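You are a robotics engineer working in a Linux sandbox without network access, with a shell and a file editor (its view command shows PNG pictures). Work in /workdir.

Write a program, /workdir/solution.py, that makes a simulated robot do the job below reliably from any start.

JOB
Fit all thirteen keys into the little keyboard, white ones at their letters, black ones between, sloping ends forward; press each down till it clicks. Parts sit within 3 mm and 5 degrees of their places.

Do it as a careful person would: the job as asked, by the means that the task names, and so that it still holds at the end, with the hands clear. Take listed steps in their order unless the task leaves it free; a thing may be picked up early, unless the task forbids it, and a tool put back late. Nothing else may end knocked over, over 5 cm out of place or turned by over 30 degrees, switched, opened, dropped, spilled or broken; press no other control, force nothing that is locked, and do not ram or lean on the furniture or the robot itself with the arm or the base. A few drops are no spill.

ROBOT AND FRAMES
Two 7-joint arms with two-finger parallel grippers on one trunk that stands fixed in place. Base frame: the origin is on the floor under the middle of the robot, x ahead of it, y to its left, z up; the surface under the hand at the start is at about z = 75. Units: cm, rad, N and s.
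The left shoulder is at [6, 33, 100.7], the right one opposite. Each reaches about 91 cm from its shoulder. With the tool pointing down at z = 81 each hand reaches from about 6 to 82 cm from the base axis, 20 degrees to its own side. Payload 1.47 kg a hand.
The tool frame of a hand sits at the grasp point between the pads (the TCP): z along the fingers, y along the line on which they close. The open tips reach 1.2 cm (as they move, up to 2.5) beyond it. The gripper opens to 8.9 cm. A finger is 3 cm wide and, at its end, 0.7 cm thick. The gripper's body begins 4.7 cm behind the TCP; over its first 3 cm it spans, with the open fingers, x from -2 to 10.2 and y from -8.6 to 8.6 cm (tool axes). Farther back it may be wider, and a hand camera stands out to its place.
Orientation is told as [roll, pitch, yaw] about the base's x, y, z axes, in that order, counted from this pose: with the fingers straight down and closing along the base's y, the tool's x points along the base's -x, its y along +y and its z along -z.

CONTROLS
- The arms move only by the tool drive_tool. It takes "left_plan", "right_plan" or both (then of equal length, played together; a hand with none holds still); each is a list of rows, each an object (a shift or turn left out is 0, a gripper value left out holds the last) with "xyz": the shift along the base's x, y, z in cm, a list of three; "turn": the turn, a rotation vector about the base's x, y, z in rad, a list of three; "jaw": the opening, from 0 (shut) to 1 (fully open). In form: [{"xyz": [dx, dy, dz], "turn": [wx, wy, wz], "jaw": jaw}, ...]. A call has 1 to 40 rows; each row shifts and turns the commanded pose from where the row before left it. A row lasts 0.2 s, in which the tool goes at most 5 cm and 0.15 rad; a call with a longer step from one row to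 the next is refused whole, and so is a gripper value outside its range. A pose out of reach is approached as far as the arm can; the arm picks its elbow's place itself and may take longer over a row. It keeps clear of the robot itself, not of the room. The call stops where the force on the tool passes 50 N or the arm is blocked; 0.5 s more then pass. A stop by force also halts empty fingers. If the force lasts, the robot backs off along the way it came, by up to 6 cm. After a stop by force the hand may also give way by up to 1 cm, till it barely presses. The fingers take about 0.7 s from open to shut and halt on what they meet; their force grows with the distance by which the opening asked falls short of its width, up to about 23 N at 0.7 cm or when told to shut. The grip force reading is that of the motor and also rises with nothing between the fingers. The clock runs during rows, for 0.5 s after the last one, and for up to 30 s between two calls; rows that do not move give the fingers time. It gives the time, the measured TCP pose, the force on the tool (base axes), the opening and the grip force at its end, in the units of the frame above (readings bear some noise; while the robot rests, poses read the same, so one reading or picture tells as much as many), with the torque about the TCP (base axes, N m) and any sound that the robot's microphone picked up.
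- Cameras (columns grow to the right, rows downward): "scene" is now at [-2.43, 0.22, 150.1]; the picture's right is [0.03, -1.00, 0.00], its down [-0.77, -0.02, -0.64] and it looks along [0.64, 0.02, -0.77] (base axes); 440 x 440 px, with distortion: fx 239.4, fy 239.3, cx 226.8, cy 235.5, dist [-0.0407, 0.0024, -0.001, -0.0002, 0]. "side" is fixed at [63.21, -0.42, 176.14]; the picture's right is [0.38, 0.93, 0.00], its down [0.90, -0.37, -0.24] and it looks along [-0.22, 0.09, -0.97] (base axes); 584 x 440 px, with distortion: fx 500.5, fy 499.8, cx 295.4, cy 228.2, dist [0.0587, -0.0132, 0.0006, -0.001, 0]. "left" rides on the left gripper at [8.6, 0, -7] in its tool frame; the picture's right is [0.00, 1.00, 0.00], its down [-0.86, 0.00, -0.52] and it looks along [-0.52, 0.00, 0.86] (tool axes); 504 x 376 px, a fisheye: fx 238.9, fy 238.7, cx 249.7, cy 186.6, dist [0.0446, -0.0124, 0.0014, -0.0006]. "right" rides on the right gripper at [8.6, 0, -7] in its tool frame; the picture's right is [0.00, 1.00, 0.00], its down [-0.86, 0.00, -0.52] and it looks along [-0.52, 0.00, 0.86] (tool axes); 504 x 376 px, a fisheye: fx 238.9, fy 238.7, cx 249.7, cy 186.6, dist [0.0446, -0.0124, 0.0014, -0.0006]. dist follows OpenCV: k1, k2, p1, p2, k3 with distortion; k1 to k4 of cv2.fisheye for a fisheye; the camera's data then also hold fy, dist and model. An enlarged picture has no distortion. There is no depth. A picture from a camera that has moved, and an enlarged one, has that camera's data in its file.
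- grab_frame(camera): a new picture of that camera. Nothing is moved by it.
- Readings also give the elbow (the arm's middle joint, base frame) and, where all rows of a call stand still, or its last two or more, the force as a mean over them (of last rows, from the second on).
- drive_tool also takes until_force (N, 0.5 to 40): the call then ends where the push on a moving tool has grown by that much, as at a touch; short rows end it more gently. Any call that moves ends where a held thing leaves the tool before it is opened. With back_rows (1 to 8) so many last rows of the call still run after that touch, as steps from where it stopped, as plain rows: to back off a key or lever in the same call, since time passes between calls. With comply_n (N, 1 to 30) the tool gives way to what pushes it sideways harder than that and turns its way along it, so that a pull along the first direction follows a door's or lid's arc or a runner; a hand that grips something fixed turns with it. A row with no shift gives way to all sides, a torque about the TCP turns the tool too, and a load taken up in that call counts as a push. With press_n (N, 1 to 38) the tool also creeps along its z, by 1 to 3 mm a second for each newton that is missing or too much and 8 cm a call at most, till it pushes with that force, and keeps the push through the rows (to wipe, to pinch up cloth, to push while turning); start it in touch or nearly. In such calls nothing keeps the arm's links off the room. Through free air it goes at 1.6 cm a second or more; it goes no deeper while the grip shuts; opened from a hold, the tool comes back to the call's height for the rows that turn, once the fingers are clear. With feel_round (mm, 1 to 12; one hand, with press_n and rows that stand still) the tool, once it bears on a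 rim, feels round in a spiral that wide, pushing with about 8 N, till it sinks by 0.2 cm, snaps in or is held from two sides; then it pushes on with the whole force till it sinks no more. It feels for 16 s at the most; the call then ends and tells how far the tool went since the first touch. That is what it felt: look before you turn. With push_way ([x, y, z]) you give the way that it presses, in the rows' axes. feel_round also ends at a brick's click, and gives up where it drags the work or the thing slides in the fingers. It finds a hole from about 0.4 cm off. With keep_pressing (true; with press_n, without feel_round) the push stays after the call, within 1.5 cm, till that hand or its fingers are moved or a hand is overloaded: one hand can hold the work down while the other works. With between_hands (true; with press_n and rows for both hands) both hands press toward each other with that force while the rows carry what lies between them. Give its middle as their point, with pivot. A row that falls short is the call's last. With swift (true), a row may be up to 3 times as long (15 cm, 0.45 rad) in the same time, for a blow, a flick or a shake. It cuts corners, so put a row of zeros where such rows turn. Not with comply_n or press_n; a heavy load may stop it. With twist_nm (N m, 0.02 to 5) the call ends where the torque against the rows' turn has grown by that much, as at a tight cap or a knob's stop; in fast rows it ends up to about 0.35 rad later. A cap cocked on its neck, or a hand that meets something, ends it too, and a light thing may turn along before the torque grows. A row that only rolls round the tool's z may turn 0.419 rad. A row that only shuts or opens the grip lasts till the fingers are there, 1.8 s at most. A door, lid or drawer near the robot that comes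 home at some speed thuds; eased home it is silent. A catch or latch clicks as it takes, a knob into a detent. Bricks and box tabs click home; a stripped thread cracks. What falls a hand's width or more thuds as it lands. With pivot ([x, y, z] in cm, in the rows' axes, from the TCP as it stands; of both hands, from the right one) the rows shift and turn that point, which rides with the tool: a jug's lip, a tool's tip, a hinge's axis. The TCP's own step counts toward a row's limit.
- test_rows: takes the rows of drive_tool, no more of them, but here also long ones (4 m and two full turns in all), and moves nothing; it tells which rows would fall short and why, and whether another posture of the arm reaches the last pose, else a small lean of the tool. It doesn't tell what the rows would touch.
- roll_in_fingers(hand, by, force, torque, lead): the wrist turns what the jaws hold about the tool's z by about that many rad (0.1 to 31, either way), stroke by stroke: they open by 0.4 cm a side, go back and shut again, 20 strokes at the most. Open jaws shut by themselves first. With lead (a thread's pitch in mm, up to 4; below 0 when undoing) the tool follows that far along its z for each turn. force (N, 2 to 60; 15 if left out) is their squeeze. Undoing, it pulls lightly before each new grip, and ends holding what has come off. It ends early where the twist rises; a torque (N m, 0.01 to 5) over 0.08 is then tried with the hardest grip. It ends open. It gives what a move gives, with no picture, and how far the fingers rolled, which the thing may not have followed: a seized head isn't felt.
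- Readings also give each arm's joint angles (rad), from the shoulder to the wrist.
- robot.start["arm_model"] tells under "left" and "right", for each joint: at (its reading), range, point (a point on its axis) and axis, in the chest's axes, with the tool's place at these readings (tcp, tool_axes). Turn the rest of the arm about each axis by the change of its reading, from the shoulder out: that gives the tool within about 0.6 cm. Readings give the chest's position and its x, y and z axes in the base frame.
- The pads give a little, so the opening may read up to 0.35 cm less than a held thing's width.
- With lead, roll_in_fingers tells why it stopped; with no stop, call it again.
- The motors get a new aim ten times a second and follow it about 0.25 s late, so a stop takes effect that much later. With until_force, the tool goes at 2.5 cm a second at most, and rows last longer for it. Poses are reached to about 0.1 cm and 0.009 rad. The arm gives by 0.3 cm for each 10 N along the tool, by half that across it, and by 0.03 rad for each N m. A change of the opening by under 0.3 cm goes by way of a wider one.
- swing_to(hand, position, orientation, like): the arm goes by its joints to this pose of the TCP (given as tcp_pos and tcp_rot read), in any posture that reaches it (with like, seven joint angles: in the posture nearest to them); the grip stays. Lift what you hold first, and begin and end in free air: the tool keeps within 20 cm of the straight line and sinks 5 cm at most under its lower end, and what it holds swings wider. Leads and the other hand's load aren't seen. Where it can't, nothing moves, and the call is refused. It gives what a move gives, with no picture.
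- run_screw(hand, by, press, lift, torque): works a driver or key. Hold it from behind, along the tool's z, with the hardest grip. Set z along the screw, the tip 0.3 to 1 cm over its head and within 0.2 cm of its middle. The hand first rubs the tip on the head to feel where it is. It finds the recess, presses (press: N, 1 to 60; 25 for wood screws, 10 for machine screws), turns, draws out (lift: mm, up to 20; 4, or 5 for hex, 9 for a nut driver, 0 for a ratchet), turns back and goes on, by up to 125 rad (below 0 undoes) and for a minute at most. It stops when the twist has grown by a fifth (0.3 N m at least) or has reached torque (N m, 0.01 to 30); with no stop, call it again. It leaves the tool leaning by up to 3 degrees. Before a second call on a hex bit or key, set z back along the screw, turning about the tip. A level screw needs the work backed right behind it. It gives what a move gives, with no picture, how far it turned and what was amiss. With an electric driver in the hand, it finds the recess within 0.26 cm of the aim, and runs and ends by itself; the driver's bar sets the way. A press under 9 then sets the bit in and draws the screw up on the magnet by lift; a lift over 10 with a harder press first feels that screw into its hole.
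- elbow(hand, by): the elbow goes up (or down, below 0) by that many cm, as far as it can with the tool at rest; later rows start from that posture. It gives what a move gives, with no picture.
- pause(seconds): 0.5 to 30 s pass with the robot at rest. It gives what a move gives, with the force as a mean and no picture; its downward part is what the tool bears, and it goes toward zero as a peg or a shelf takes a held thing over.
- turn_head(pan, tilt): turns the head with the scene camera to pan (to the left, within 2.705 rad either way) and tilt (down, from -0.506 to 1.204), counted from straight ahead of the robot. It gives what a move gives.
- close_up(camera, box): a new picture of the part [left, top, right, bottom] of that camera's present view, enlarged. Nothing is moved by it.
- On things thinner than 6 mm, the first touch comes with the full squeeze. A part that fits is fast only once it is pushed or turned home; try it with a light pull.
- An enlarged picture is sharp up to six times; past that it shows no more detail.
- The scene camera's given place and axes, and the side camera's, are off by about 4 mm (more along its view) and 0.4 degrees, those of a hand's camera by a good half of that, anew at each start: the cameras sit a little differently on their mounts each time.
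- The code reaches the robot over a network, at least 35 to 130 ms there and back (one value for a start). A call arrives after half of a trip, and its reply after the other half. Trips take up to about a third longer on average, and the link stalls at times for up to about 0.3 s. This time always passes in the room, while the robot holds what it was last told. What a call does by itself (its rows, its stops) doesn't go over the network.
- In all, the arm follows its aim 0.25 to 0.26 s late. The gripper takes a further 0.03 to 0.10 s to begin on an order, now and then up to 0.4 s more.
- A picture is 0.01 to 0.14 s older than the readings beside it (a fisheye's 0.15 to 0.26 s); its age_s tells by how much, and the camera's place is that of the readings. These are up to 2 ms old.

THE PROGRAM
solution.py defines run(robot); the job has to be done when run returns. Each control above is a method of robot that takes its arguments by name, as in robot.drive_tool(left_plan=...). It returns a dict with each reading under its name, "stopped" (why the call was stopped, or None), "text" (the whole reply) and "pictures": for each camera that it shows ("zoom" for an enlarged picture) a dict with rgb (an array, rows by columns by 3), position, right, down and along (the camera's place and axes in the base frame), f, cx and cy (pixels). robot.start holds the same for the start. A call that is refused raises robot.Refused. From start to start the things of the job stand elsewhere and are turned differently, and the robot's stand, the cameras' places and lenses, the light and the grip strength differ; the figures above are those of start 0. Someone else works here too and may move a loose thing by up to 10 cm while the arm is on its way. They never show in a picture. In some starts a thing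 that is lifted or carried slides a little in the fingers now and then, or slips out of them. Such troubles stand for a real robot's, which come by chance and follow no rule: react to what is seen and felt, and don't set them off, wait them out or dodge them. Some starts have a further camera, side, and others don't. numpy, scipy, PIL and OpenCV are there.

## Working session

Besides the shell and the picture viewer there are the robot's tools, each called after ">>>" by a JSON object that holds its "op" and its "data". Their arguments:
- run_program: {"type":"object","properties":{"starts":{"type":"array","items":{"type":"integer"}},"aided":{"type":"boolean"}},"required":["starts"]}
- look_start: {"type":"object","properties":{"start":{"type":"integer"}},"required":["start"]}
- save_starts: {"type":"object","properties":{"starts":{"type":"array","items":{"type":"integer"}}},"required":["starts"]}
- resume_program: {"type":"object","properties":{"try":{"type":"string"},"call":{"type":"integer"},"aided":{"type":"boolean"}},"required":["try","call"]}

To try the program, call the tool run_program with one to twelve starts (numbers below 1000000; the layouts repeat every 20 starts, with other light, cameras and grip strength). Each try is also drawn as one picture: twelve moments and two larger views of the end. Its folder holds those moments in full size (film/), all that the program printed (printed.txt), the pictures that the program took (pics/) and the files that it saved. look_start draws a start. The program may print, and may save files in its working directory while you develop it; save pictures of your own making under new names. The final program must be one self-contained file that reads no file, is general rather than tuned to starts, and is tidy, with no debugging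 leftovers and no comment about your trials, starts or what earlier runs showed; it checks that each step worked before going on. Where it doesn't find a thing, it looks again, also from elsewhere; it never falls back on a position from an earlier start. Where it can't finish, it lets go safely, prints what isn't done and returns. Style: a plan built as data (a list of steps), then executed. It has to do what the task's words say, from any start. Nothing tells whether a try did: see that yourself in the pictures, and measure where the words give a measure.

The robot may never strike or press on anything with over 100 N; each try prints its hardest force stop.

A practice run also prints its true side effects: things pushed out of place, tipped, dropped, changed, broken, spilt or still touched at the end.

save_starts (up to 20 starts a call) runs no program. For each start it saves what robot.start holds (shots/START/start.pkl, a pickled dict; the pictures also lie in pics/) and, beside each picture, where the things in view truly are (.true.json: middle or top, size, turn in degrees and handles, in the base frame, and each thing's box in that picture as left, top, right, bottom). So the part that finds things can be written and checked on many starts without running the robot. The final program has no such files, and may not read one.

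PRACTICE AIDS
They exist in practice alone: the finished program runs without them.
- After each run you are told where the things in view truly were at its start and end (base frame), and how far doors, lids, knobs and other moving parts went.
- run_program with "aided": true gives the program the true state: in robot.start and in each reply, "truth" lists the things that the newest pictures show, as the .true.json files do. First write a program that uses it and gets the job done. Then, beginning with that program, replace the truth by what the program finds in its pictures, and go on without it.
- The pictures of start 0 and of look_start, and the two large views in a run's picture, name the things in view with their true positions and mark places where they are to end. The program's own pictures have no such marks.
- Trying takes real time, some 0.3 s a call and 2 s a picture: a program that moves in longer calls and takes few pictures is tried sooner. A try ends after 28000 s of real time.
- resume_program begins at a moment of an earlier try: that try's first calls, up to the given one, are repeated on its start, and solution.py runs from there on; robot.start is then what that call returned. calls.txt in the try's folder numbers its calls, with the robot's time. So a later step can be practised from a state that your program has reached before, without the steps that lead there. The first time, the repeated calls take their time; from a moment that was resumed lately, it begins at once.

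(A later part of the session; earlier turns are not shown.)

```bash
cd /workdir && cat dev/p2_view.py dev/p3_spot.py
```

```text
# ----------------------------------------------------------------------------------------- seeing

class View:
    """A picture with its camera; `mount` corrects the camera's given place."""

    def __init__(self, picture, mount=np.eye(4), clutter=()):
        self.rgb = picture['rgb'].astype(np.float32)
        axes = np.array([picture['right'], picture['down'], picture['along']], float).T
        self.given = pose(picture['position'], Rotation.from_matrix(axes).as_rotvec())
        self.camera = self.given @ mount
        self.focal = np.array([picture['f'], picture.get('fy', picture['f'])])
        self.centre = np.array([picture['cx'], picture['cy']])
        self.lens = picture.get('dist')
        self.fisheye = picture.get('model') == 'fisheye'
        self.clutter = list(clutter)         # (shape, pose) of the camera's own gripper

    def project(self, points, camera=None):
        camera = self.camera if camera is None else camera
        local = (points - camera[:3, 3]) @ camera[:3, :3]
        radius = np.hypot(local[..., 0], local[..., 1]) + 1e-9
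        angle = np.arctan2(radius, local[..., 2])
        if self.fisheye:
            spread = angle * np.polyval([*self.lens[::-1], 1], angle ** 2)
        else:
            spread = np.tan(np.minimum(angle, 1.4))
            if self.lens is not None:
                spread = spread * np.polyval([self.lens[1], self.lens[0], 1], np.minimum(spread, 1.6) ** 2)
        return local[..., :2] * (spread / radius)[..., None] * self.focal + self.centre

    def shows(self, pixels, margin):
        inside = ((pixels >= margin) & (pixels <= np.array(self.rgb.shape[1::-1]) - 1 - margin)).all(-1)
        if self.fisheye:
            inside &= np.linalg.norm((pixels - self.centre) / self.focal, axis=-1) < 1.05
        return inside

    def sample(self, pixels):
        pixels = pixels.astype(np.float32)
        return cv2.remap(self.rgb, pixels[..., 0], pixels[..., 1], cv2.INTER_LINEAR, borderMode=cv2.BORDER_REPLICATE)

    def rectified(self, frame, bounds, step):
        """The plane z = 0 of a frame as from above (like Shape.plan_view), and where it is in view."""
        x0, x1, y0, y1 = bounds
        x, y = np.meshgrid(x0 + step * (np.arange(round((x1 - x0) / step)) + 0.5),
                           y0 + step * (np.arange(round((y1 - y0) / step)) + 0.5))
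        pixels = self.project(carry(frame, np.stack([x, y, 0 * x], -1)))
        return self.sample(pixels), self.shows(pixels, 0)

    def outline(self, shape, placed, others, camera):
        """The edge points of a shape that should show, clear of what stands before or behind them."""
        eye = carry(inverse(placed), camera[:3, 3])
        sight = shape.edges[:, 0] - eye
        chosen = np.flatnonzero(((sight * shape.edges[:, 2]).sum(1) < 0) & ((sight * shape.edges[:, 3]).sum(1) > 0))
        chosen = chosen[self.shows(self.project(carry(placed, shape.edges[chosen, 0]), camera), 5)]
        count, owners = len(chosen), shape.owners[chosen]
        distance = np.linalg.norm(sight[chosen], axis=1)
        ahead = sight[chosen] / distance[:, None]
        aside = unit(np.cross(ahead, shape.edges[chosen, 1])) * 2.5 / self.focal[0]
        rays = np.r_[ahead - aside, ahead + aside] @ placed[:3, :3].T
        scene = [(shape, placed), *others, *self.clutter]
        depths = np.hstack([part.depths(carry(inverse(at), camera[:3, 3]), rays @ at[:3, :3]) for part, at in scene])
        colours = np.vstack([part.colours for part, _ in scene])
        inner, outer = depths[:count], depths[count:]
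        solid = np.flatnonzero(owners >= 0)
        inner[solid, owners[solid]] = outer[solid, owners[solid]] = np.inf
        hidden = np.minimum(inner.min(1), outer.min(1)) < distance - 0.4
        blends = np.isfinite(outer.min(1)) & (colours[outer.argmin(1)] == colours[owners]).all(1) & (owners >= 0)
        return chosen[~hidden & ~blends]

    def find_edges(self, shape, chosen, placed, camera, reach):
        """Search across each edge, `reach` cm to either side: pixels, normals and contrast found."""
        points = carry(placed, shape.edges[chosen, 0])
        pixels = self.project(points, camera)
        along = unit(self.project(points + 0.01 * shape.edges[chosen, 1] @ placed[:3, :3].T, camera) - pixels)
        normals = np.c_[-along[:, 1], along[:, 0]]
        span = np.maximum(reach * self.focal[0] / np.linalg.norm(points - camera[:3, 3], axis=1), 1.5)
        steps = np.arange(-np.ceil(span.max()) - 2, np.ceil(span.max()) + 2.25, 0.5)
        across = pixels[:, None] + steps[:, None] * normals[:, None]
        profiles = sum(self.sample(across + shift * along[:, None]) for shift in (-1, 0, 1)) / 3
        inner, outer, steps = profiles[:, :-4], profiles[:, 4:], steps[2:-2]
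        rise = shape.signs[chosen, None, None] * (inner - outer)
        strength = (rise / ((inner + outer) / 2 + 40) ** 0.5).max(2)
        favoured = strength * np.maximum(1 - 0.5 * (steps / span[:, None]) ** 2, 0) * (np.abs(steps) <= span[:, None])
        near = np.clip(favoured.argmax(1), 2, len(steps) - 3)[:, None] + np.arange(-2, 3)
        peak = np.maximum(np.take_along_axis(strength, near, 1), 0)
        weights = (peak - peak.min(1, keepdims=True)) + 1e-6
        offsets = (weights * steps[near]).sum(1) / weights.sum(1)
        return pixels + offsets[:, None] * normals, normals, peak[:, 2]


MIN_EDGE = 0.45


def adjust(views, shape, arrange, spread, reaches, others=()):
    """Fit parameters, zero at first and expected within `spread`, so that a shape matches the views.

    arrange(x, view) gives the poses of the camera and of the shape. Returns the parameters and
    the support: the share of the shape's visible edges that the pictures bear out.
    """
    spread = np.array(spread, float)
    x = np.zeros(len(spread))
    for reach in reaches:
        matches, expected = [], 0
        for view in views:
            camera, placed = arrange(x, view)
            chosen = view.outline(shape, placed, others, camera)
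            expected += len(chosen)
            if len(chosen):
                pixels, normals, contrast = view.find_edges(shape, chosen, placed, camera, reach)
                sharp = contrast > MIN_EDGE
                matches.append((view, shape.edges[chosen[sharp], 0], pixels[sharp], normals[sharp]))
        if expected < 15:
            return x, 0.0

        def misses(x):
            parts = []
            for view, points, pixels, normals in matches:
                camera, placed = arrange(x, view)
                parts.append(((view.project(carry(placed, points), camera) - pixels) * normals).sum(1))
            return np.concatenate(parts)

        miss = misses(x)
        slopes = np.array([misses(x + step) - miss for step in np.diag(spread * 1e-3)]).T * 1e3
        change = np.zeros(len(x))
        for tolerance in np.geomspace(max(20 * reach, 1), max(4 * reach, 0.7), 6):
            weights = 1 / (1 + ((miss + slopes @ change) / tolerance) ** 2)
            weighted = slopes.T * weights
            change = -np.linalg.solve(weighted @ slopes + np.eye(len(x)), weighted @ miss + x / spread)
        x = x + change * spread
    allowed = np.concatenate([np.full(len(points), max(1.2, view.focal[0] / 250)) for view, points, _, _ in matches])
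    return x, float((np.abs(misses(x)) < allowed).sum() / expected)


def refine(views, shape, guess, spread, reaches, others=()):
    """Fit a shape's pose; `spread` is the doubt in shift and turn about its middle, in its axes."""
    middle = pose((shape.corners.min(0) + shape.corners.max(0)) / 2)
    free = np.flatnonzero(spread)

    def moved(x):
        full = np.zeros(6)
        full[free] = x
        return guess @ middle @ pose(full[:3], full[3:]) @ inverse(middle)

    x, support = adjust(views, shape, lambda x, view: (view.camera, moved(x)), np.array(spread)[free], reaches, others)
    return moved(x), support


def tints(rgb):
    """Brightness and two colour contrasts, all unchanged by exposure."""
    red, green, blue = np.log(rgb + 12).transpose(2, 0, 1)
    return np.dstack([(red + green + blue) / 3, 2.5 * (red - green), 1.5 * (blue - (red + green) / 2)])


def turned_frames(frame, radius, step, angles):
    """For each angle: a frame turned about z, and the warp of a square plan view into it."""
    middle = radius / step - 0.5
    for angle in angles:
        yield frame @ level(0, 0, 0, angle), cv2.getRotationMatrix2D((middle, middle), np.degrees(angle), 1)


def spot_keyboard(view, shape, around, radius):
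    """The best match of the keyboard's plan view within `radius` of a point on the board."""
    step, (left, right, front, back) = 0.35, CASE_OUTLINE
    bounds = (left - 1, right + 1, front - 1, back + 1)
    template = cv2.GaussianBlur(tints(shape.plan_view(bounds, step, BOARD)), (0, 0), 0.8)
    radius = step * round((radius + 13) / step)
    frame = pose(np.add(around, (0, 0, 2.4)))
    picture, shown = view.rectified(frame, (-radius, radius, -radius, radius), step)
    picture[~shown] = picture[shown].mean(0) if shown.any() else 0
    picture = cv2.GaussianBlur(tints(picture), (0, 0), 0.6)
    best = (0.0, frame)
    for turned, warp in turned_frames(frame, radius, step, np.radians(np.arange(0, 360, 3))):
        image = cv2.warpAffine(picture, warp, picture.shape[:2], borderMode=cv2.BORDER_REFLECT)
        _, score, _, (column, row) = cv2.minMaxLoc(cv2.matchTemplate(image, template, cv2.TM_CCOEFF_NORMED))
        if score > best[0]:
            best = (score, turned @ pose((column * step - radius - bounds[0], row * step - radius - bounds[2], -2.4)))
    return best


def middle_of(shape):
    return (shape.corners.min(0) + shape.corners.max(0)) / 2


def footprint(shape, placed):
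    return cv2.convexHull(carry(placed, shape.corners)[:, :2].astype(np.float32))


def rectangle(placed, x0, x1, y0, y1):
    return carry(placed, [(x0, y0, 0), (x1, y0, 0), (x1, y1, 0), (x0, y1, 0)])[:, :2].astype(np.float32)


def depth_inside(polygon, point):
    """How far a point lies inside a polygon; below zero outside."""
    return cv2.pointPolygonTest(polygon, (float(point[0]), float(point[1])), True)


def overlap(first, second):
    return cv2.intersectConvexConvex(first, second)[0]


def board_colour(view, frame, bounds):
    """The colour of the board close round a rectangle, or None where too little of it shows."""
    picture, shown = view.rectified(frame, np.add(bounds, (-4, 4, -4, 4)), 0.25)
    shown[16:-16, 16:-16] = False
    if shown.sum() < 100:
        return None
    blueness = tints(cv2.blur(picture, (3, 3)))[..., 2][shown]
    colours = picture[shown][blueness >= np.percentile(blueness, 60)]
    return np.median(colours[colours[:, 2] >= np.median(colours[:, 2])], axis=0)


def board_points(view, keyboard):
    """Points of the board-coloured area on which the keyboard stands."""
    step, radius, ground = 0.5, 60, board_colour(view, keyboard, CASE_OUTLINE)
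    if ground is None:
        return np.zeros((0, 2))
    frame = keyboard @ pose((0, np.mean(CASE_OUTLINE[2:]), 0))
    picture, shown = view.rectified(frame, (-radius, radius, -radius, radius), step)
    unlike = np.abs(tints(picture) - tints(ground[None, None]))
    alike = shown & (unlike[..., 0] < 0.6) & (np.hypot(unlike[..., 1], unlike[..., 2]) < 0.25)
    labels, _ = ndimage.label(ndimage.binary_opening(alike, np.ones((3, 3))))
    near = slice(int((radius - 16) / step), int((radius + 16) / step))
    rows, columns = np.nonzero((labels > 0) & np.isin(labels, labels[near, near]))
    return carry(frame, np.c_[(columns + 0.5) * step - radius, (rows + 0.5) * step - radius, 0 * rows])[:, :2]


def likeness(rgb, white, ground):
    """From 0 to 1, how much each pixel looks like a white or a black key; shadows keep the board's tint."""
    rgb = cv2.GaussianBlur(rgb, (0, 0), 0.8)
    if white:
        return np.clip((rgb[..., :2].min(2) / ground[0] - 1.25) / 0.6, 0, 1).astype(np.float32)
    tinted = np.linalg.norm((tints(rgb) - tints(ground[None, None]))[..., 1:], axis=2) / 0.3 - 0.3
    dark = (0.55 - rgb[..., 2] / ground[2]) / 0.15
    light = (rgb[..., 0] / ground[0] - 1.0) / 0.5
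    return (np.clip(np.maximum(tinted, dark), 0, 1) * np.clip(1 - light, 0, 1)).astype(np.float32)


def shadowless(view, ground):
    """A copy of a view in which black keys are dark and the board is light, in shadow too."""
    toned = copy.copy(view)
    toned.rgb = np.repeat(90 - 60 * likeness(view.rgb, False, ground)[..., None], 3, 2)
    return toned


def spot_bars(view, frame, radius, white, ground):
    """Level frames at light or dark bars as long as a key, with y along the bar, clearest first."""
    step, length = 0.25, 13.75 if white else 9.75
    picture, shown = view.rectified(lifted(frame, 1.7), (-radius, radius, -radius, radius), step)
    value = likeness(picture, white, ground) * shown
    angles = np.radians(np.arange(0, 180, 3))
    scores = []
    for _, warp in turned_frames(frame, radius, step, angles):
        core = cv2.GaussianBlur(cv2.warpAffine(value, warp, value.shape), (0, 0), 1.3)
        flanks = [np.min([np.roll(core, side * gap, 1) for gap in (6, 8, 10)], 0) for side in (1, -1)]
        bar = cv2.blur(core - np.maximum(*flanks), (1, int(length / step)))
        scores.append(cv2.warpAffine(bar, warp, value.shape, flags=cv2.INTER_LINEAR | cv2.WARP_INVERSE_MAP))
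    best, which = np.max(scores, 0), np.argmax(scores, 0)
    rows, columns = np.nonzero((best == ndimage.maximum_filter(best, 7)) & (best > 0.4))
    return [frame @ level((column + 0.5) * step - radius, (row + 0.5) * step - radius, 0, angles[which[row, column]])
            for row, column in sorted(zip(rows, columns), key=lambda at: -best[at])]


def match_top(view, note, placed, bounds, slack, step):
    """Match part of a white key's plan view within `slack`: the score and the shifted pose."""
    template = KEY_SHAPES[note].plan_view(bounds, step, BOARD)[..., 0]
    wider = np.add(bounds, (-slack[0], slack[0], -slack[1], slack[1]))
    picture, _ = view.rectified(placed @ pose((0, 0, 1.8)), wider, step)
    scores = cv2.matchTemplate(picture[..., 0], cv2.GaussianBlur(template, (0, 0), 0.8), cv2.TM_CCOEFF_NORMED)
    _, score, _, (column, row) = cv2.minMaxLoc(scores)
    return score, placed @ pose((column * step - slack[0], row * step - slack[1], 0))


def letter_score(view, note, placed):
    x = HEAD_X[note] - LANE_X[note]
    return match_top(view, note, placed, (x - 0.75, x + 0.75, KEY_LETTER_Y - 0.8, KEY_LETTER_Y + 0.8),
                     (0.15, 0.15), 0.05)[0]


def end_support(views, shape, placed, others=()):
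    """The support of the edges that run across a key, at the end where it is the weaker."""
    borne = [[], []]
    for view in views:
        chosen = view.outline(shape, placed, others, view.camera)
        chosen = chosen[np.abs(shape.edges[chosen, 1, 1]) < 0.5]
        if len(chosen):
            pixels, normals, contrast = view.find_edges(shape, chosen, placed, view.camera, 0.25)
            points = carry(placed, shape.edges[chosen, 0])
            scale = view.focal[0] / np.linalg.norm(points - view.camera[:3, 3], axis=1)
            miss = ((view.project(points) - pixels) * normals).sum(1) / np.maximum(0.1 * scale, 1.2)
            for good, y in zip((contrast > MIN_EDGE) * np.exp(-miss ** 2 / 2), shape.edges[chosen, 0, 1]):
                borne[int(y > middle_of(shape)[1])].append(good)
    return min(np.mean(end) if end else 0.0 for end in borne)


def match_creases(view, placed, held):
    """Slide a black key along itself till the edges across it match: their strength and the pose.

    A held key may also have sunk or pivoted between the fingers.
    """
    step, pivot = 0.025, np.array([4.5, 1.7])
    _, eye_y, eye_z = carry(inverse(placed), view.camera[:3, 3])
    creases = [(0, 0), (0.03, 1.72), (0.5, 2.9), (9.02, 2.9)] if eye_y < pivot[0] else \
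        [(9.05, 0), (9.02, 1.72), (9.05, 2.9), (0.53, 2.9)]
    line = view.rectified(placed @ pose((0, 0, 2.9)), (-0.3, 0.3, -4, 13), step)[0].mean(1)
    rise = np.linalg.norm(np.gradient(line, axis=0), axis=1) / np.sqrt(line.mean(1) + 40)
    rise = ndimage.gaussian_filter1d(ndimage.maximum_filter1d(rise, 3), 1.0)
    ridge = rise / (rise + 0.8)
    shift, lift, pitch = np.meshgrid(np.linspace(-1, 1, 81), *(
        (np.linspace(-0.6, 0.6, 25), np.linspace(-0.2, 0.2, 81)) if held else (0, 0)))
    strength = -0.1 * lift ** 2 - 1.5 * pitch ** 2
    for y, z in creases - pivot:
        y, z = pivot[0] + shift + y - z * pitch, pivot[1] + lift + z + y * pitch
        seen_at = eye_y + (y - eye_y) * (eye_z - 2.9) / (eye_z - z)
        strength = strength + np.interp((seen_at + 4) / step - 0.5, np.arange(len(ridge)), ridge) / len(creases)
    best = strength.argmax()
    moved = pose((0, *pivot + (shift.flat[best], lift.flat[best])), (pitch.flat[best], 0, 0)) @ pose((0, *-pivot))
    return strength.max(), placed @ moved


def read_key(views, note, bar, others=(), height_doubt=0.03):
    """Fit one key to a bar both ways round: (score, pose) for each, the better first."""
    shape = KEY_SHAPES[note]
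    spread = (0.5, 0.5, height_doubt, 0, 0, 0.06)
    results = []
    for yaw in (0, np.pi):
        guess = bar @ level(0, 0, 0, yaw) @ pose((0, -middle_of(shape)[1], 0))
        if note in WHITES:
            _, guess = match_top(views[-1], note, guess, (-2, 2, -0.6, 14.6), (1.0, 1.5), 0.1)
            placed, support = refine(views, shape, guess, spread, (0.3, 0.15, 0.1), others)
            results.append(((support + letter_score(views[-1], note, placed)) / 2, placed))
        else:
            placed, support = refine(views, shape, guess, spread, (0.9, 0.5, 0.25, 0.15), others)
            results.append(((support + end_support(views, shape, placed, others)) / 2, placed))
    return sorted(results, key=lambda result: -result[0])
```

```bash
cd /workdir && cat dev/p4_hand.py dev/p5_job.py
```

```text
# ------------------------------------------------------------------------------------------ hands

class Trouble(Exception):
    """A step did not work out."""


HANGING = np.diag([-1.0, 1.0, -1.0, 1.0])        # the tool at roll, pitch and yaw zero
EASY_REACH, MAX_REACH = 61.8, 63.3               # from the shoulder to the wrist
STILL = {'xyz': [0, 0, 0]}


def heading(tool):
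    return np.arctan2(-tool[1, 0], -tool[0, 0])


class Hand:
    def __init__(self, robot, name):
        self.robot, self.name = robot, name
        self.side = 1 if name == 'left' else -1
        self.shoulder = np.array([6, 33 * self.side, 100.7])
        self.read(robot.start)
        self.aim = self.tool                     # where the commands so far should have led
        self.first_view = View(robot.start['pictures'][name])
        self.camera = inverse(self.tool) @ self.first_view.given
        self.mount = np.eye(4)
        self.note = None                         # the key in the fingers
        self.hold = None                         # its pose in the tool's axes
        self.pitch = 0.0                         # how the tool leans along the key
        self.clicked = False

    def read(self, reply):
        turn = Rotation.from_euler('xyz', reply[self.name + '_tcp_rot']).as_rotvec()
        self.tool = pose(reply[self.name + '_tcp_pos'], turn) @ HANGING
        self.opening = reply[self.name + '_gripper_width']
        self.force = np.array(reply[self.name + '_wrist_force'])
        self.joints = np.array(reply[self.name + '_joint angles'])

    def reach(self, tool):
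        """How far the wrist, which stands off the tool's axis, must be from the shoulder."""
        x, y, z = carry(inverse(tool), self.shoulder)
        return np.hypot(np.hypot(x, y) - 7.6, z + 24.7)

    def bearing(self, point):
        return np.arctan2(point[1] - self.shoulder[1], point[0] - self.shoulder[0])

    def spin_to(self, target):
        """The turn about the vertical that leads to a pose and keeps the last joint within its range."""
        def twist(tool):
            return self.side * (heading(tool) - self.bearing(tool[:2, 3]))

        now = self.joints[6] + 2.9 + wrapped(twist(self.aim) - self.joints[6] - 2.9)
        options = [wrapped(twist(target)) + turns for turns in (0, 2 * np.pi)]
        then = min((option for option in options if -0.3 <= option <= 6.05), key=lambda option: abs(option - now))
        return self.side * (then - now) + self.bearing(target[:2, 3]) - self.bearing(self.aim[:2, 3])

    def drive(self, rows, **options):
        """Play rows; tells whether they ran to their end."""
        for first in range(0, len(rows), 40):
            reply = self.robot.drive_tool(**{self.name + '_plan': rows[first:first + 40]}, **options)
            self.read(reply)
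            self.clicked |= any(line.startswith('heard') and ('snap' in line or 'click' in line)
                                for line in reply['text'].splitlines())
            if reply['stopped']:
                return False
        return True

    def move(self, target, step=4.0, opening=None, spin=None, **options):
        """Go straight to a pose, by at most `step` cm a row; tells whether the tool got there."""
        shift = target[:3, 3] - self.aim[:3, 3]
        if spin is None:
            spin = wrapped(heading(target) - heading(self.aim))
        tilt = turn_between(self.aim, level(0, 0, 0, -spin) @ target)
        count = max(np.linalg.norm(shift) / step, (abs(spin) + np.linalg.norm(tilt)) / 0.14, 1)
        eased = count > 2 and step > 1
        paces = np.r_[0.5, np.ones(int(count)), 0.5, 0.2] if eased else np.ones(int(np.ceil(count)))
        shares = np.r_[0, np.cumsum(paces)] / paces.sum()
        poses = [level(0, 0, 0, spin * share) @ pose(turn=tilt * share) for share in shares]
        rows = [{'xyz': (shift * share).tolist(), 'turn': turn_between(before, after).tolist()}
                for share, before, after in zip(np.diff(shares), poses, poses[1:])]
        if opening is not None:
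            rows[0]['jaw'] = opening / FULL_OPENING
        finished = self.drive(rows + [STILL], **options)
        miss, twist = self.tool[:3, 3] - target[:3, 3], turn_between(target, self.tool)
        arrived = finished and np.linalg.norm(miss) < 0.5 and np.linalg.norm(twist) < 0.04
        self.aim = self.tool
        if arrived:
            self.aim = pose(turn=0.4 * twist) @ target
            self.aim[:3, 3] = target[:3, 3] + 0.4 * miss
        if self.note and self.opening < 0.6:
            self.note = None
            raise Trouble('the key slipped out of the fingers')
        return arrived

    def settle(self, target, tolerance=0.07):
        """Go to a pose nearby and correct what the readings show to be left."""
        for _ in range(3):
            self.move(target, 1.0)
            if (np.abs(self.tool[:3, 3] - target[:3, 3]) < (tolerance, tolerance, 0.12)).all() \
                    and abs(turn_between(self.tool, target)[2]) < 0.007:
                break

    def set_fingers(self, opening):
        self.drive([{'jaw': opening / FULL_OPENING}, STILL])

    def look(self, points=None):
        """A picture from the hand's camera, enlarged on the given points if there are any."""
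        if points is None:
            picture = self.robot.grab_frame(camera=self.name)['pictures'][self.name]
        else:
            pixels = self.first_view.project(points, self.tool @ self.camera @ self.mount)
            size = np.array(self.first_view.rgb.shape[1::-1])
            low = np.clip(pixels.min(0) - 16, 0, size - 60)
            high = np.clip(pixels.max(0) + 16, low + 60, size)
            box = [int(value) for value in (*low, *high)]
            picture = self.robot.close_up(camera=self.name, box=box)['pictures']['zoom']
        return View(picture, self.mount, [(gripper_shape(self.opening), self.tool)])

    def viewpoint(self, point, distance, yaw, roll=0.0, pitch=0.0):
        """The tool's pose from which the camera sees a point in the middle of its free field."""
        tool = level(0, 0, 0, yaw) @ pose(turn=(roll, pitch, 0)) @ HANGING
        sight = self.camera[:3, 3] + distance * np.array([-np.sin(0.22), 0, np.cos(0.22)])
        return pose(point - tool[:3, :3] @ sight) @ tool


# -------------------------------------------------------------------------------------------- job

SURFACE = 75.5                                   # the rough height of the work surface
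CARRY_Z = 5.7                                    # above the board: clear of all keys and the keyboard
ALONG_KEY = level(0, 0, 0, np.pi / 2) @ HANGING  # the tool in a key's axes, camera over its front
PEG_FIELD = [(x, y, 2.5) for x in (-9.3, 9.3) for y in (-1.6, 13.4)]


def key_size(note):
    """The width where the key is gripped, and its height."""
    return (1.24, 2.9) if note in BLACKS else (LANE_WIDTH[note] - 0.1, 1.8)


def fingertips(along, height, pitch):
    """The tool's pose in a key's axes, with the lowest corner of the fingers at a height."""
    return pose((0, along, height + FINGER_WIDTH / 2 * abs(np.sin(pitch))), (pitch, 0, 0)) @ pose((0, 0, TIP)) @ ALONG_KEY


def bar_of(note, placed):
    return placed @ pose((0, middle_of(KEY_SHAPES[note])[1], 0))


class Job:
    def __init__(self, robot):
        self.robot = robot
        self.hands = {name: Hand(robot, name) for name in ('left', 'right')}
        self.keyboard = None                     # its pose
        self.board = None                        # its outline
        self.seated = set()
        self.body = keyboard_shape(self.seated)
        self.loose = {}                          # the poses of the keys that lie about, by note
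        self.stale = True                        # whether those need a new survey

    # ---- getting about

    @property
    def floor(self):
        return SURFACE if self.keyboard is None else self.keyboard[2, 3]

    def park(self, hand):
        spot = np.array([33, 45 * hand.side, self.floor + 22])
        if np.linalg.norm(hand.tool[:3, 3] - spot) > 5:
            self.rise(hand)
            target = level(*spot, hand.bearing(spot) + 0.6 * hand.side) @ HANGING
            hand.move(target, 4.8, spin=hand.spin_to(target))

    def rise(self, hand):
        """Lift the fingers, and what they hold, clear of everything on the board."""
        lowest = carry(hand.tool, [(0, 0, TIP + 0.8)])[0, 2]
        if hand.note:
            lowest = carry(hand.tool @ hand.hold, KEY_SHAPES[hand.note].corners)[:, 2].min()
        if lowest < self.floor + CARRY_Z - 0.9:
            hand.move(lifted(hand.aim, self.floor + CARRY_Z - lowest), 1.5)

    def travel(self, hand, target, opening=None):
        """Make room, then go to a pose above the board; tells whether the hand got there."""
        for other in self.hands.values():
            if other is not hand and np.linalg.norm(other.tool[:2, 3] - target[:2, 3]) < 38:
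                self.park(other)
        self.rise(hand)
        return hand.move(target, 3.0 if hand.note else 4.8, opening, hand.spin_to(target))

    def nearest_hand(self, point):
        return min(self.hands.values(), key=lambda hand: np.linalg.norm(point - hand.shoulder))

    def overview(self, point, distance=32):
        hand = self.nearest_hand(point)
        self.travel(hand, hand.viewpoint(point, distance, 0.0, pitch=0.14), 0.0)
        return hand.look()

    # ---- the keyboard

    def locate_keyboard(self):
        """Find the keyboard in the first pictures, else from further viewpoints, and then the board."""
        stations = [np.array([x, y, self.floor]) for x in (48, 62, 34) for y in (-12, 12)]
        first = []
        if self.keyboard is None:
            first = [View(self.robot.start['pictures'][name]) for name in ('scene', 'left', 'right')]
            around, radius = np.array([50, 0, SURFACE]), 32
        else:
            around, radius = carry(self.keyboard, (0, 8.5, 0)), 14
            stations.insert(0, around)
        for view in itertools.chain(first, map(self.overview, stations)):
            score, guess = spot_keyboard(view, self.body, around, radius)
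            if score > 0.45 and self.confirm_keyboard(guess):
                break
        else:
            raise Trouble('the keyboard was not found')
        if self.board is None:
            points = [board_points(view, self.keyboard) for view in first + [view]]
            outline = rectangle(self.keyboard, *CASE_OUTLINE)
            self.board = cv2.convexHull(np.vstack([outline, *points]).astype(np.float32))

    def keyboard_view(self, hand, keyboard, twist, roll=0.0, pitch=0.0):
        centre = carry(keyboard, (0, 6, 2))
        self.travel(hand, hand.viewpoint(centre, 20, hand.bearing(centre) + twist * hand.side, roll, pitch), 0.0)
        return hand.look(carry(keyboard, PEG_FIELD))

    def confirm_keyboard(self, guess):
        """Measure the keyboard from close by."""
        view = self.keyboard_view(self.nearest_hand(guess[:3, 3]), guess, 0.5, pitch=-0.15)
        _, guess = spot_keyboard(view, self.body, carry(guess, (0, 8.5, 0)), 3)
        doubt = 1.0 if self.keyboard is None else 0.0
        placed, support = refine([view], self.body, guess, (1, 1, doubt, 0, 0, 0.05), (0.6, 0.4, 0.2, 0.1))
        if support > 0.55:
            self.keyboard = placed
        return support > 0.55

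    def feel_height(self):
        """Touch a cheek of the keyboard to learn the true height of the board."""
        spots = [self.keyboard @ pose((x, 0, 0)) @ fingertips(7, CHEEK_TOP, 0) for x in (-10.35, 10.35)]
        hand, spot = min(itertools.product(self.hands.values(), spots), key=lambda pair: pair[0].reach(pair[1]))
        if not self.travel(hand, self.above(spot), 0.0) or hand.move(lifted(spot, -1.2), 0.3, until_force=3) \
                or abs(hand.tool[2, 3] - spot[2, 3]) > 1.0:
            raise Trouble('the keyboard was not felt where it was seen')
        self.keyboard = lifted(self.keyboard, hand.tool[2, 3] - spot[2, 3])

    def calibrate(self, name):
        """Work out from three views of the keyboard how a camera truly sits on its hand."""
        hand = self.hands[name]
        views = [self.keyboard_view(hand, self.keyboard, *stance)
                 for stance in ((2.2, 0, 0), (0.5, -0.35 * hand.side, 0), (0.5, 0, -0.25))]

        def arrange(x, view):
            return view.given @ pose(x[:3], x[3:6]), self.keyboard @ level(*x[6:8], 0, x[8])

        spread = [0.5] * 3 + [0.01] * 3 + [1, 1, 0.02]
        x, support = adjust(views, self.body, arrange, spread, (0.7, 0.5, 0.3, 0.15, 0.1))
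        if support < 0.6:
            self.locate_keyboard()
            raise Trouble('the views of the keyboard do not agree')
        hand.mount, self.keyboard = pose(x[:3], x[3:6]), arrange(x, views[0])[1]

    # ---- the loose keys

    def scenery(self, without=None):
        return [(self.body, self.keyboard)] + [(KEY_SHAPES[note], placed) for note, placed in self.loose.items()
                                               if note != without]

    def sight_keys(self, view, centre, notes, margin, found, occupied):
        """Add to `found` the keys in a view, each as a dict of note: (score, pose)."""
        def taken(bar):
            return any(depth_inside(polygon, bar[:2, 3]) > -0.5 for polygon in occupied)

        ground = board_colour(view, self.keyboard, CASE_OUTLINE)
        if ground is None:
            return
        for white, seen in ((True, view), (False, shadowless(view, ground))):
            kinds = [note for note in notes if (note in WHITES) == white]
            for bar in spot_bars(view, pose(centre), 28, white, ground) if kinds else ():
                if depth_inside(self.board, bar[:2, 3]) < -margin or taken(bar):
                    continue
                if white:
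                    fits = {note: read_key([seen], note, bar)[0] for note in kinds}
                else:
                    ways = read_key([seen], kinds[0], bar)
                    facing = max((placed for _, placed in ways), key=lambda placed: placed[0, 1])
                    fits = dict.fromkeys(kinds, (ways[0][0], facing))
                note = max(fits, key=lambda note: fits[note][0])
                if fits[note][0] > (0.75 if white else 0.6) and not taken(bar_of(note, fits[note][1])):
                    found.append(fits)
                    occupied.append(footprint(KEY_SHAPES[note], fits[note][1]))

    def survey(self):
        """Find and name all the keys that are not yet in the keyboard."""
        notes = [note for note in NOTES if note not in self.seated]
        low, high = self.board.min(0)[0], self.board.max(0)[0]
        rounds = [(0, [(0.5, 0.25), (0.5, 0.75)]), (3, [(0.7, 0.85), (0.7, 0.5), (0.7, 0.15)]),
                  (12, [(0.2, 0.1), (0.2, 0.5), (0.2, 0.9)])]
        found, occupied = [], [footprint(self.body, self.keyboard)]
        for margin, stations in rounds:
            for station in stations:
                centre = np.r_[low + (high - low) * station, self.floor]
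                self.sight_keys(self.overview(centre), centre, notes, margin, found, occupied)
            if len(found) >= len(notes):
                break
        merits = np.array([[self.merit(note, *fits[note]) if note in fits else 0 for note in notes] for fits in found])
        pairs = zip(*linear_sum_assignment(merits.reshape(-1, len(notes)), maximize=True))
        self.loose = {notes[j]: found[i][notes[j]][1] for i, j in pairs if merits[i, j] > 0.5}
        self.stale = False

    def merit(self, note, score, placed):
        """A key's score; black keys are all alike, so the way to their seat settles which goes where."""
        way = np.linalg.norm(placed[:2, 3] - (self.keyboard @ seat(note))[:2, 3])
        return score - 2e-5 * way ** 2 * (note in BLACKS)

    def grip_depth(self, note):
        """How far the fingertips reach down a key: little where one will stand over a seated neighbour."""
        if note in BLACKS:
            return 1.75
        index = NOTES.index(note)
        beside = set(NOTES[max(index - 1, 0):index + 2]) & self.seated
        return 0.62 if beside else 1.15

    def grasp(self, note, pitch=0.0, along=None):
        """The tool's pose in a key's axes."""
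        if along is None:
            along = 4.5 if note in BLACKS else 8.3
        return fingertips(along, key_size(note)[1] - self.grip_depth(note), pitch)

    def above(self, tool):
        return lifted(tool, self.floor + CARRY_Z + TIP + 0.3 - tool[2, 3])

    def choose_hand(self, note):
        """The hand that reaches the key and, if any does, its seat; it leans only where it has to."""
        def cost(option):
            hand, pitch = option
            near, far = (hand.reach(self.above(placed @ self.grasp(note, pitch)))
                         for placed in (self.loose[note], self.keyboard @ seat(note)))
            return near > MAX_REACH, far > MAX_REACH, max(near, far * (far <= MAX_REACH), EASY_REACH) + 4 * abs(pitch), near

        hand, hand.pitch = min(itertools.product(self.hands.values(), (0, 0.12, -0.12, 0.25, -0.25)), key=cost)
        return hand

    def inspect(self, hand, note):
        """Look at a loose key from just above, till it is sure which it is and where its front lies."""
        width = key_size(note)[0]
        for _ in range(4):
            placed = self.loose[note]
            if not self.travel(hand, self.above(placed @ self.grasp(note, hand.pitch)), width + 2.2):
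                raise Trouble('the hand did not get above the key')
            bar = bar_of(note, placed)
            view = hand.look(carry(bar @ pose((0, -8.5 if note in WHITES else -6, 0)), [
                (x, y, z) for x in (-2.5, 2.5) for y in (0, 17 if note in WHITES else 12) for z in (0, 2)]))
            if note in WHITES:
                fits = {other: read_key([view], other, bar, self.scenery(note))[0]
                        for other in self.loose if other in WHITES}
                seen = max(fits, key=lambda other: fits[other][0])
                (score, placed), sure = fits[seen], True
            else:
                fits = read_key([shadowless(view, board_colour(view, bar, (-1, 1, -5, 5)))], note, bar, self.scenery(note))
                (strength, placed), (rival, _) = sorted((match_creases(view, fit, False) for _, fit in fits),
                                                        key=lambda match: -match[0])
                seen, score, sure = note, fits[0][0] + 0.15, strength - rival > 0.1
            if score < 0.65:
                raise Trouble('the key is not where it was')
            self.loose[note] = self.loose[seen]
            self.loose[seen] = placed
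            facing = abs(wrapped(heading(placed @ ALONG_KEY) - heading(hand.tool))) < 0.2
            if seen != note:
                return False
            if sure and facing:
                return True
            if facing:
                self.loose[note] = bar_of(note, placed) @ level(0, 0, 0, np.pi) @ inverse(bar_of(note, np.eye(4)))
        raise Trouble('the front of the key could not be told')

    def room_to_grip(self, note):
        """Where along the key, and how far opened, the fingers come down clear of other things."""
        placed, width = self.loose[note], key_size(note)[0]
        obstacles = [(footprint(shape, at), 0.9 * (shape is self.body)) for shape, at in self.scenery(note)]
        for play, along in itertools.product((0.6, 0.3), (4.5, 3.5, 5.5) if note in BLACKS else (8.3, 9.5, 10.7)):
            half = width / 2 + play + FINGER_THICKNESS + 0.1
            if not any(overlap(rectangle(placed, -half - more, half + more, along - 1.7, along + 1.7), polygon)
                       for polygon, more in obstacles):
                return along, width + 2 * play
        raise Trouble('there is no room for the fingers beside the key')

    def pick(self, hand, note):
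        along, opening = self.room_to_grip(note)
        placed, (width, height) = self.loose[note], key_size(note)
        target = placed @ self.grasp(note, hand.pitch, along)
        hand.move(lifted(target, 3.6 - height + self.grip_depth(note)), 1.0, opening)
        if not any(hand.move(target, 0.4, until_force=6) for _ in range(2)):
            raise Trouble('the fingers met something on the way down')
        if abs(hand.tool[2, 3] - target[2, 3]) > 0.08:
            hand.move(target, 0.4)
        hand.set_fingers(0)
        if abs(hand.opening - width) > 0.35:
            hand.set_fingers(opening)
            raise Trouble('the fingers did not close on the key')
        _, along, height = carry(inverse(placed), hand.tool[:3, 3])
        hand.note, hand.hold = note, inverse(pose((0, along, height), (hand.pitch, 0, 0)) @ ALONG_KEY)
        del self.loose[note]

    def free_spot(self, note, hands):
        """The nearest pose on the board with room round it, where the given hands reach the key."""
        low, high = self.board.min(0)[0], self.board.max(0)[0]
        obstacles = [footprint(shape, placed) for shape, placed in self.scenery(note)]
        length = 2 * middle_of(KEY_SHAPES[note])[1]
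        spots = [level(x, y, self.floor, yaw) @ pose((0, -length / 2, 0)) for yaw in np.arange(4) * np.pi / 2
                 for x in np.arange(low[0], high[0], 1.5) for y in np.arange(low[1], high[1], 1.5)]
        now = hands[0].tool
        spots.sort(key=lambda spot: np.linalg.norm((spot @ self.grasp(note) - now)[:2, 3])
                   + 5 * abs(wrapped(heading(spot @ ALONG_KEY) - heading(now))))
        for spot in spots:
            if all(hand.reach(spot @ self.grasp(note)) < EASY_REACH for hand in hands) \
                    and min(depth_inside(self.board, corner) for corner in rectangle(spot, -1, 1, 0, length)) > 1 \
                    and not any(overlap(rectangle(spot, -3, 3, -1, length + 1), polygon) for polygon in obstacles):
                return spot
        return None

    def set_down(self, hand, also_for=None):
        """Stand the held key on a free part of the board."""
        note = hand.note
        spot = self.free_spot(note, [hand, also_for or hand]) if also_for else None
        if spot is None:
            spot = self.free_spot(note, [hand])
        if spot is None:
            raise Trouble('there is no free place on the board')
        target = spot @ inverse(hand.hold)
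        self.travel(hand, lifted(target, CARRY_Z))
        hand.move(lifted(target, 1.5), 1.5, until_force=3)
        hand.move(lifted(target, -0.4), 0.2, until_force=2.5)
        self.loose[note] = spot
        self.let_go(hand, 0.5)

    def let_go(self, hand, play):
        note, hand.note = hand.note, None
        hand.set_fingers(key_size(note)[0] + 2 * play)

    # ---- fitting

    def measure_both(self, hand):
        """Measure the held key and the keyboard in the same pictures; tells whether the keyboard is there."""
        note, shape = hand.note, KEY_SHAPES[hand.note]
        key = hand.tool @ hand.hold
        views = [hand.look(), hand.look(carry(key, shape.corners + 1.2 * np.sign(shape.corners - middle_of(shape))))]
        keyboard, support = refine(views, self.body, self.keyboard, (0.5, 0.5, 0.03, 0, 0, 0.03),
                                   (0.5, 0.25, 0.12, 0.08), [(shape, key)])
        if support < 0.55:
            return False
        self.keyboard = keyboard
        if note in WHITES:
            spread, reaches = (0.05, 0.4, 0.2, 0.04, 0.005, 0.008), (0.5, 0.25, 0.12, 0.08)
        else:
            _, key = match_creases(views[1], key, True)
            spread, reaches = (0.05, 0, 0, 0, 0.01, 0.006), (0.25, 0.12, 0.08)
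        key, support = refine(views, shape, key, spread, reaches, [(self.body, keyboard)])
        if support > 0.5:
            hand.hold = inverse(hand.tool) @ key
        return True

    def over_seat(self, hand, height, shift=(0, 0)):
        """The tool's pose that holds the key's base at a height over its seat."""
        return self.keyboard @ pose((*shift, height - SEAT_Z)) @ seat(hand.note) @ inverse(hand.hold)

    def key_height(self, hand):
        return carry(inverse(self.keyboard) @ hand.tool @ hand.hold, KEY_SHAPES[hand.note].corners)[:, 2].min()

    def insert(self, hand):
        """Lower the held key onto its pegs; where it meets an edge, measure again and try a little aside."""
        note = hand.note
        white = note in WHITES
        goal = 2.75 if white else 2.8
        for shift in ((0, 0), (0, 0), (0.08, 0.05), (-0.08, 0.05), (0, -0.1), (0, 0.15)):
            hover = self.over_seat(hand, CARRY_Z) if white else self.over_seat(hand, CARRY_Z + 0.5, (0, -1.3))
            if not self.travel(hand, hover):
                raise Trouble('the hand did not get above the seat')
            if not self.measure_both(hand):
                raise Trouble('the keyboard is not where it was')
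            if white:
                index = WHITES.index(note)
                left, right = (bool(self.seated & set(side)) for side in (WHITES[:index][-1:], WHITES[index + 1:][:1]))
                clear = (shift[0] + 0.2 * (left - right), shift[1] - 0.1)
                hand.move(self.over_seat(hand, HOUSING_TOP + 0.4, clear), 1.0)
                passed = hand.move(self.over_seat(hand, PEG_TOP + 0.3, clear), 0.25, until_force=3.5)
                if passed:
                    hand.settle(self.over_seat(hand, PEG_TOP + 0.2, shift))
            else:
                hand.move(self.over_seat(hand, HOUSING_TOP + 0.6, shift), 1.0)
                hand.settle(self.over_seat(hand, HOUSING_TOP + 0.15, shift))
                passed = True
            for _ in range(3 * passed):
                before = self.key_height(hand)
                hand.move(self.over_seat(hand, goal, shift), 0.15, until_force=4)
                if self.key_height(hand) < 3.0:
                    return
                if self.key_height(hand) > before - 0.1:
                    break
        raise Trouble('the key does not go onto its pegs')

    def press(self, hand, note):
        """Press a key that stands on its pegs down with the shut fingertips, till it clicks."""
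        top = key_size(note)[1]
        middle, span = (4.525, 2.5) if note in BLACKS else (7.4, 3.0)
        for along, force in ((0, 12), (0, 18), (span, 15), (-span, 15), (0, 22)):
            touch = self.keyboard @ seat(note) @ fingertips(middle + along, top, hand.pitch)
            hand.move(lifted(hand.aim, touch[2, 3] + 1.6 - hand.aim[2, 3]), 1.0)
            hand.move(lifted(touch, 1.5), 1.0, 0.0)
            hand.move(lifted(touch, -2.2), 0.25, until_force=force)
            if hand.clicked and abs(hand.tool[2, 3] - touch[2, 3]) < 0.25:
                return True
        return False

    def fit(self, note):
        """Take one key from where it lies to its seat."""
        for _ in range(6):
            if self.stale or note not in self.loose:
                self.survey()
            if note not in self.loose:
                raise Trouble('the key was not found')
            hand = self.choose_hand(note)
            if not self.inspect(hand, note):
                continue
            self.pick(hand, note)
            if hand.reach(self.over_seat(hand, CARRY_Z)) <= MAX_REACH:
                break
            self.set_down(hand, next(other for other in self.hands.values() if other is not hand))
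        else:
            raise Trouble('no hand gets the key to its seat')
        hand.clicked = False
        self.insert(hand)
        self.let_go(hand, 0.3)
        if not self.press(hand, note):
            raise Trouble('the key did not click')
        self.seated.add(note)
        self.body = keyboard_shape(self.seated)

    def recover(self):
        """After trouble: put down what is held and look afresh."""
        self.stale = True
        for hand in self.hands.values():
            if hand.note:
                self.set_down(hand)
        if self.keyboard is not None:
            self.locate_keyboard()

    def withdraw(self):
        for hand in self.hands.values():
            self.park(hand)


PLAN = [(Job.locate_keyboard,), (Job.feel_height,), (Job.calibrate, 'right'), (Job.calibrate, 'left'), (Job.survey,),
        *[(Job.fit, note) for note in WHITES + BLACKS], (Job.withdraw,)]
ATTEMPTS = 2


def run(robot):
    job, upset = Job(robot), False
    for action, *arguments in PLAN:
        for attempt in range(ATTEMPTS):
            try:
                if upset:
                    job.recover()
                upset = False
                action(job, *arguments)
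                break
            except Trouble as trouble:
                print(action.__name__, *arguments, '-', trouble)
                upset = True
    missing = [note for note in NOTES if note not in job.seated]
    print('Not done: ' + ', '.join(missing) if missing else 'All thirteen keys are in and have clicked.')
```

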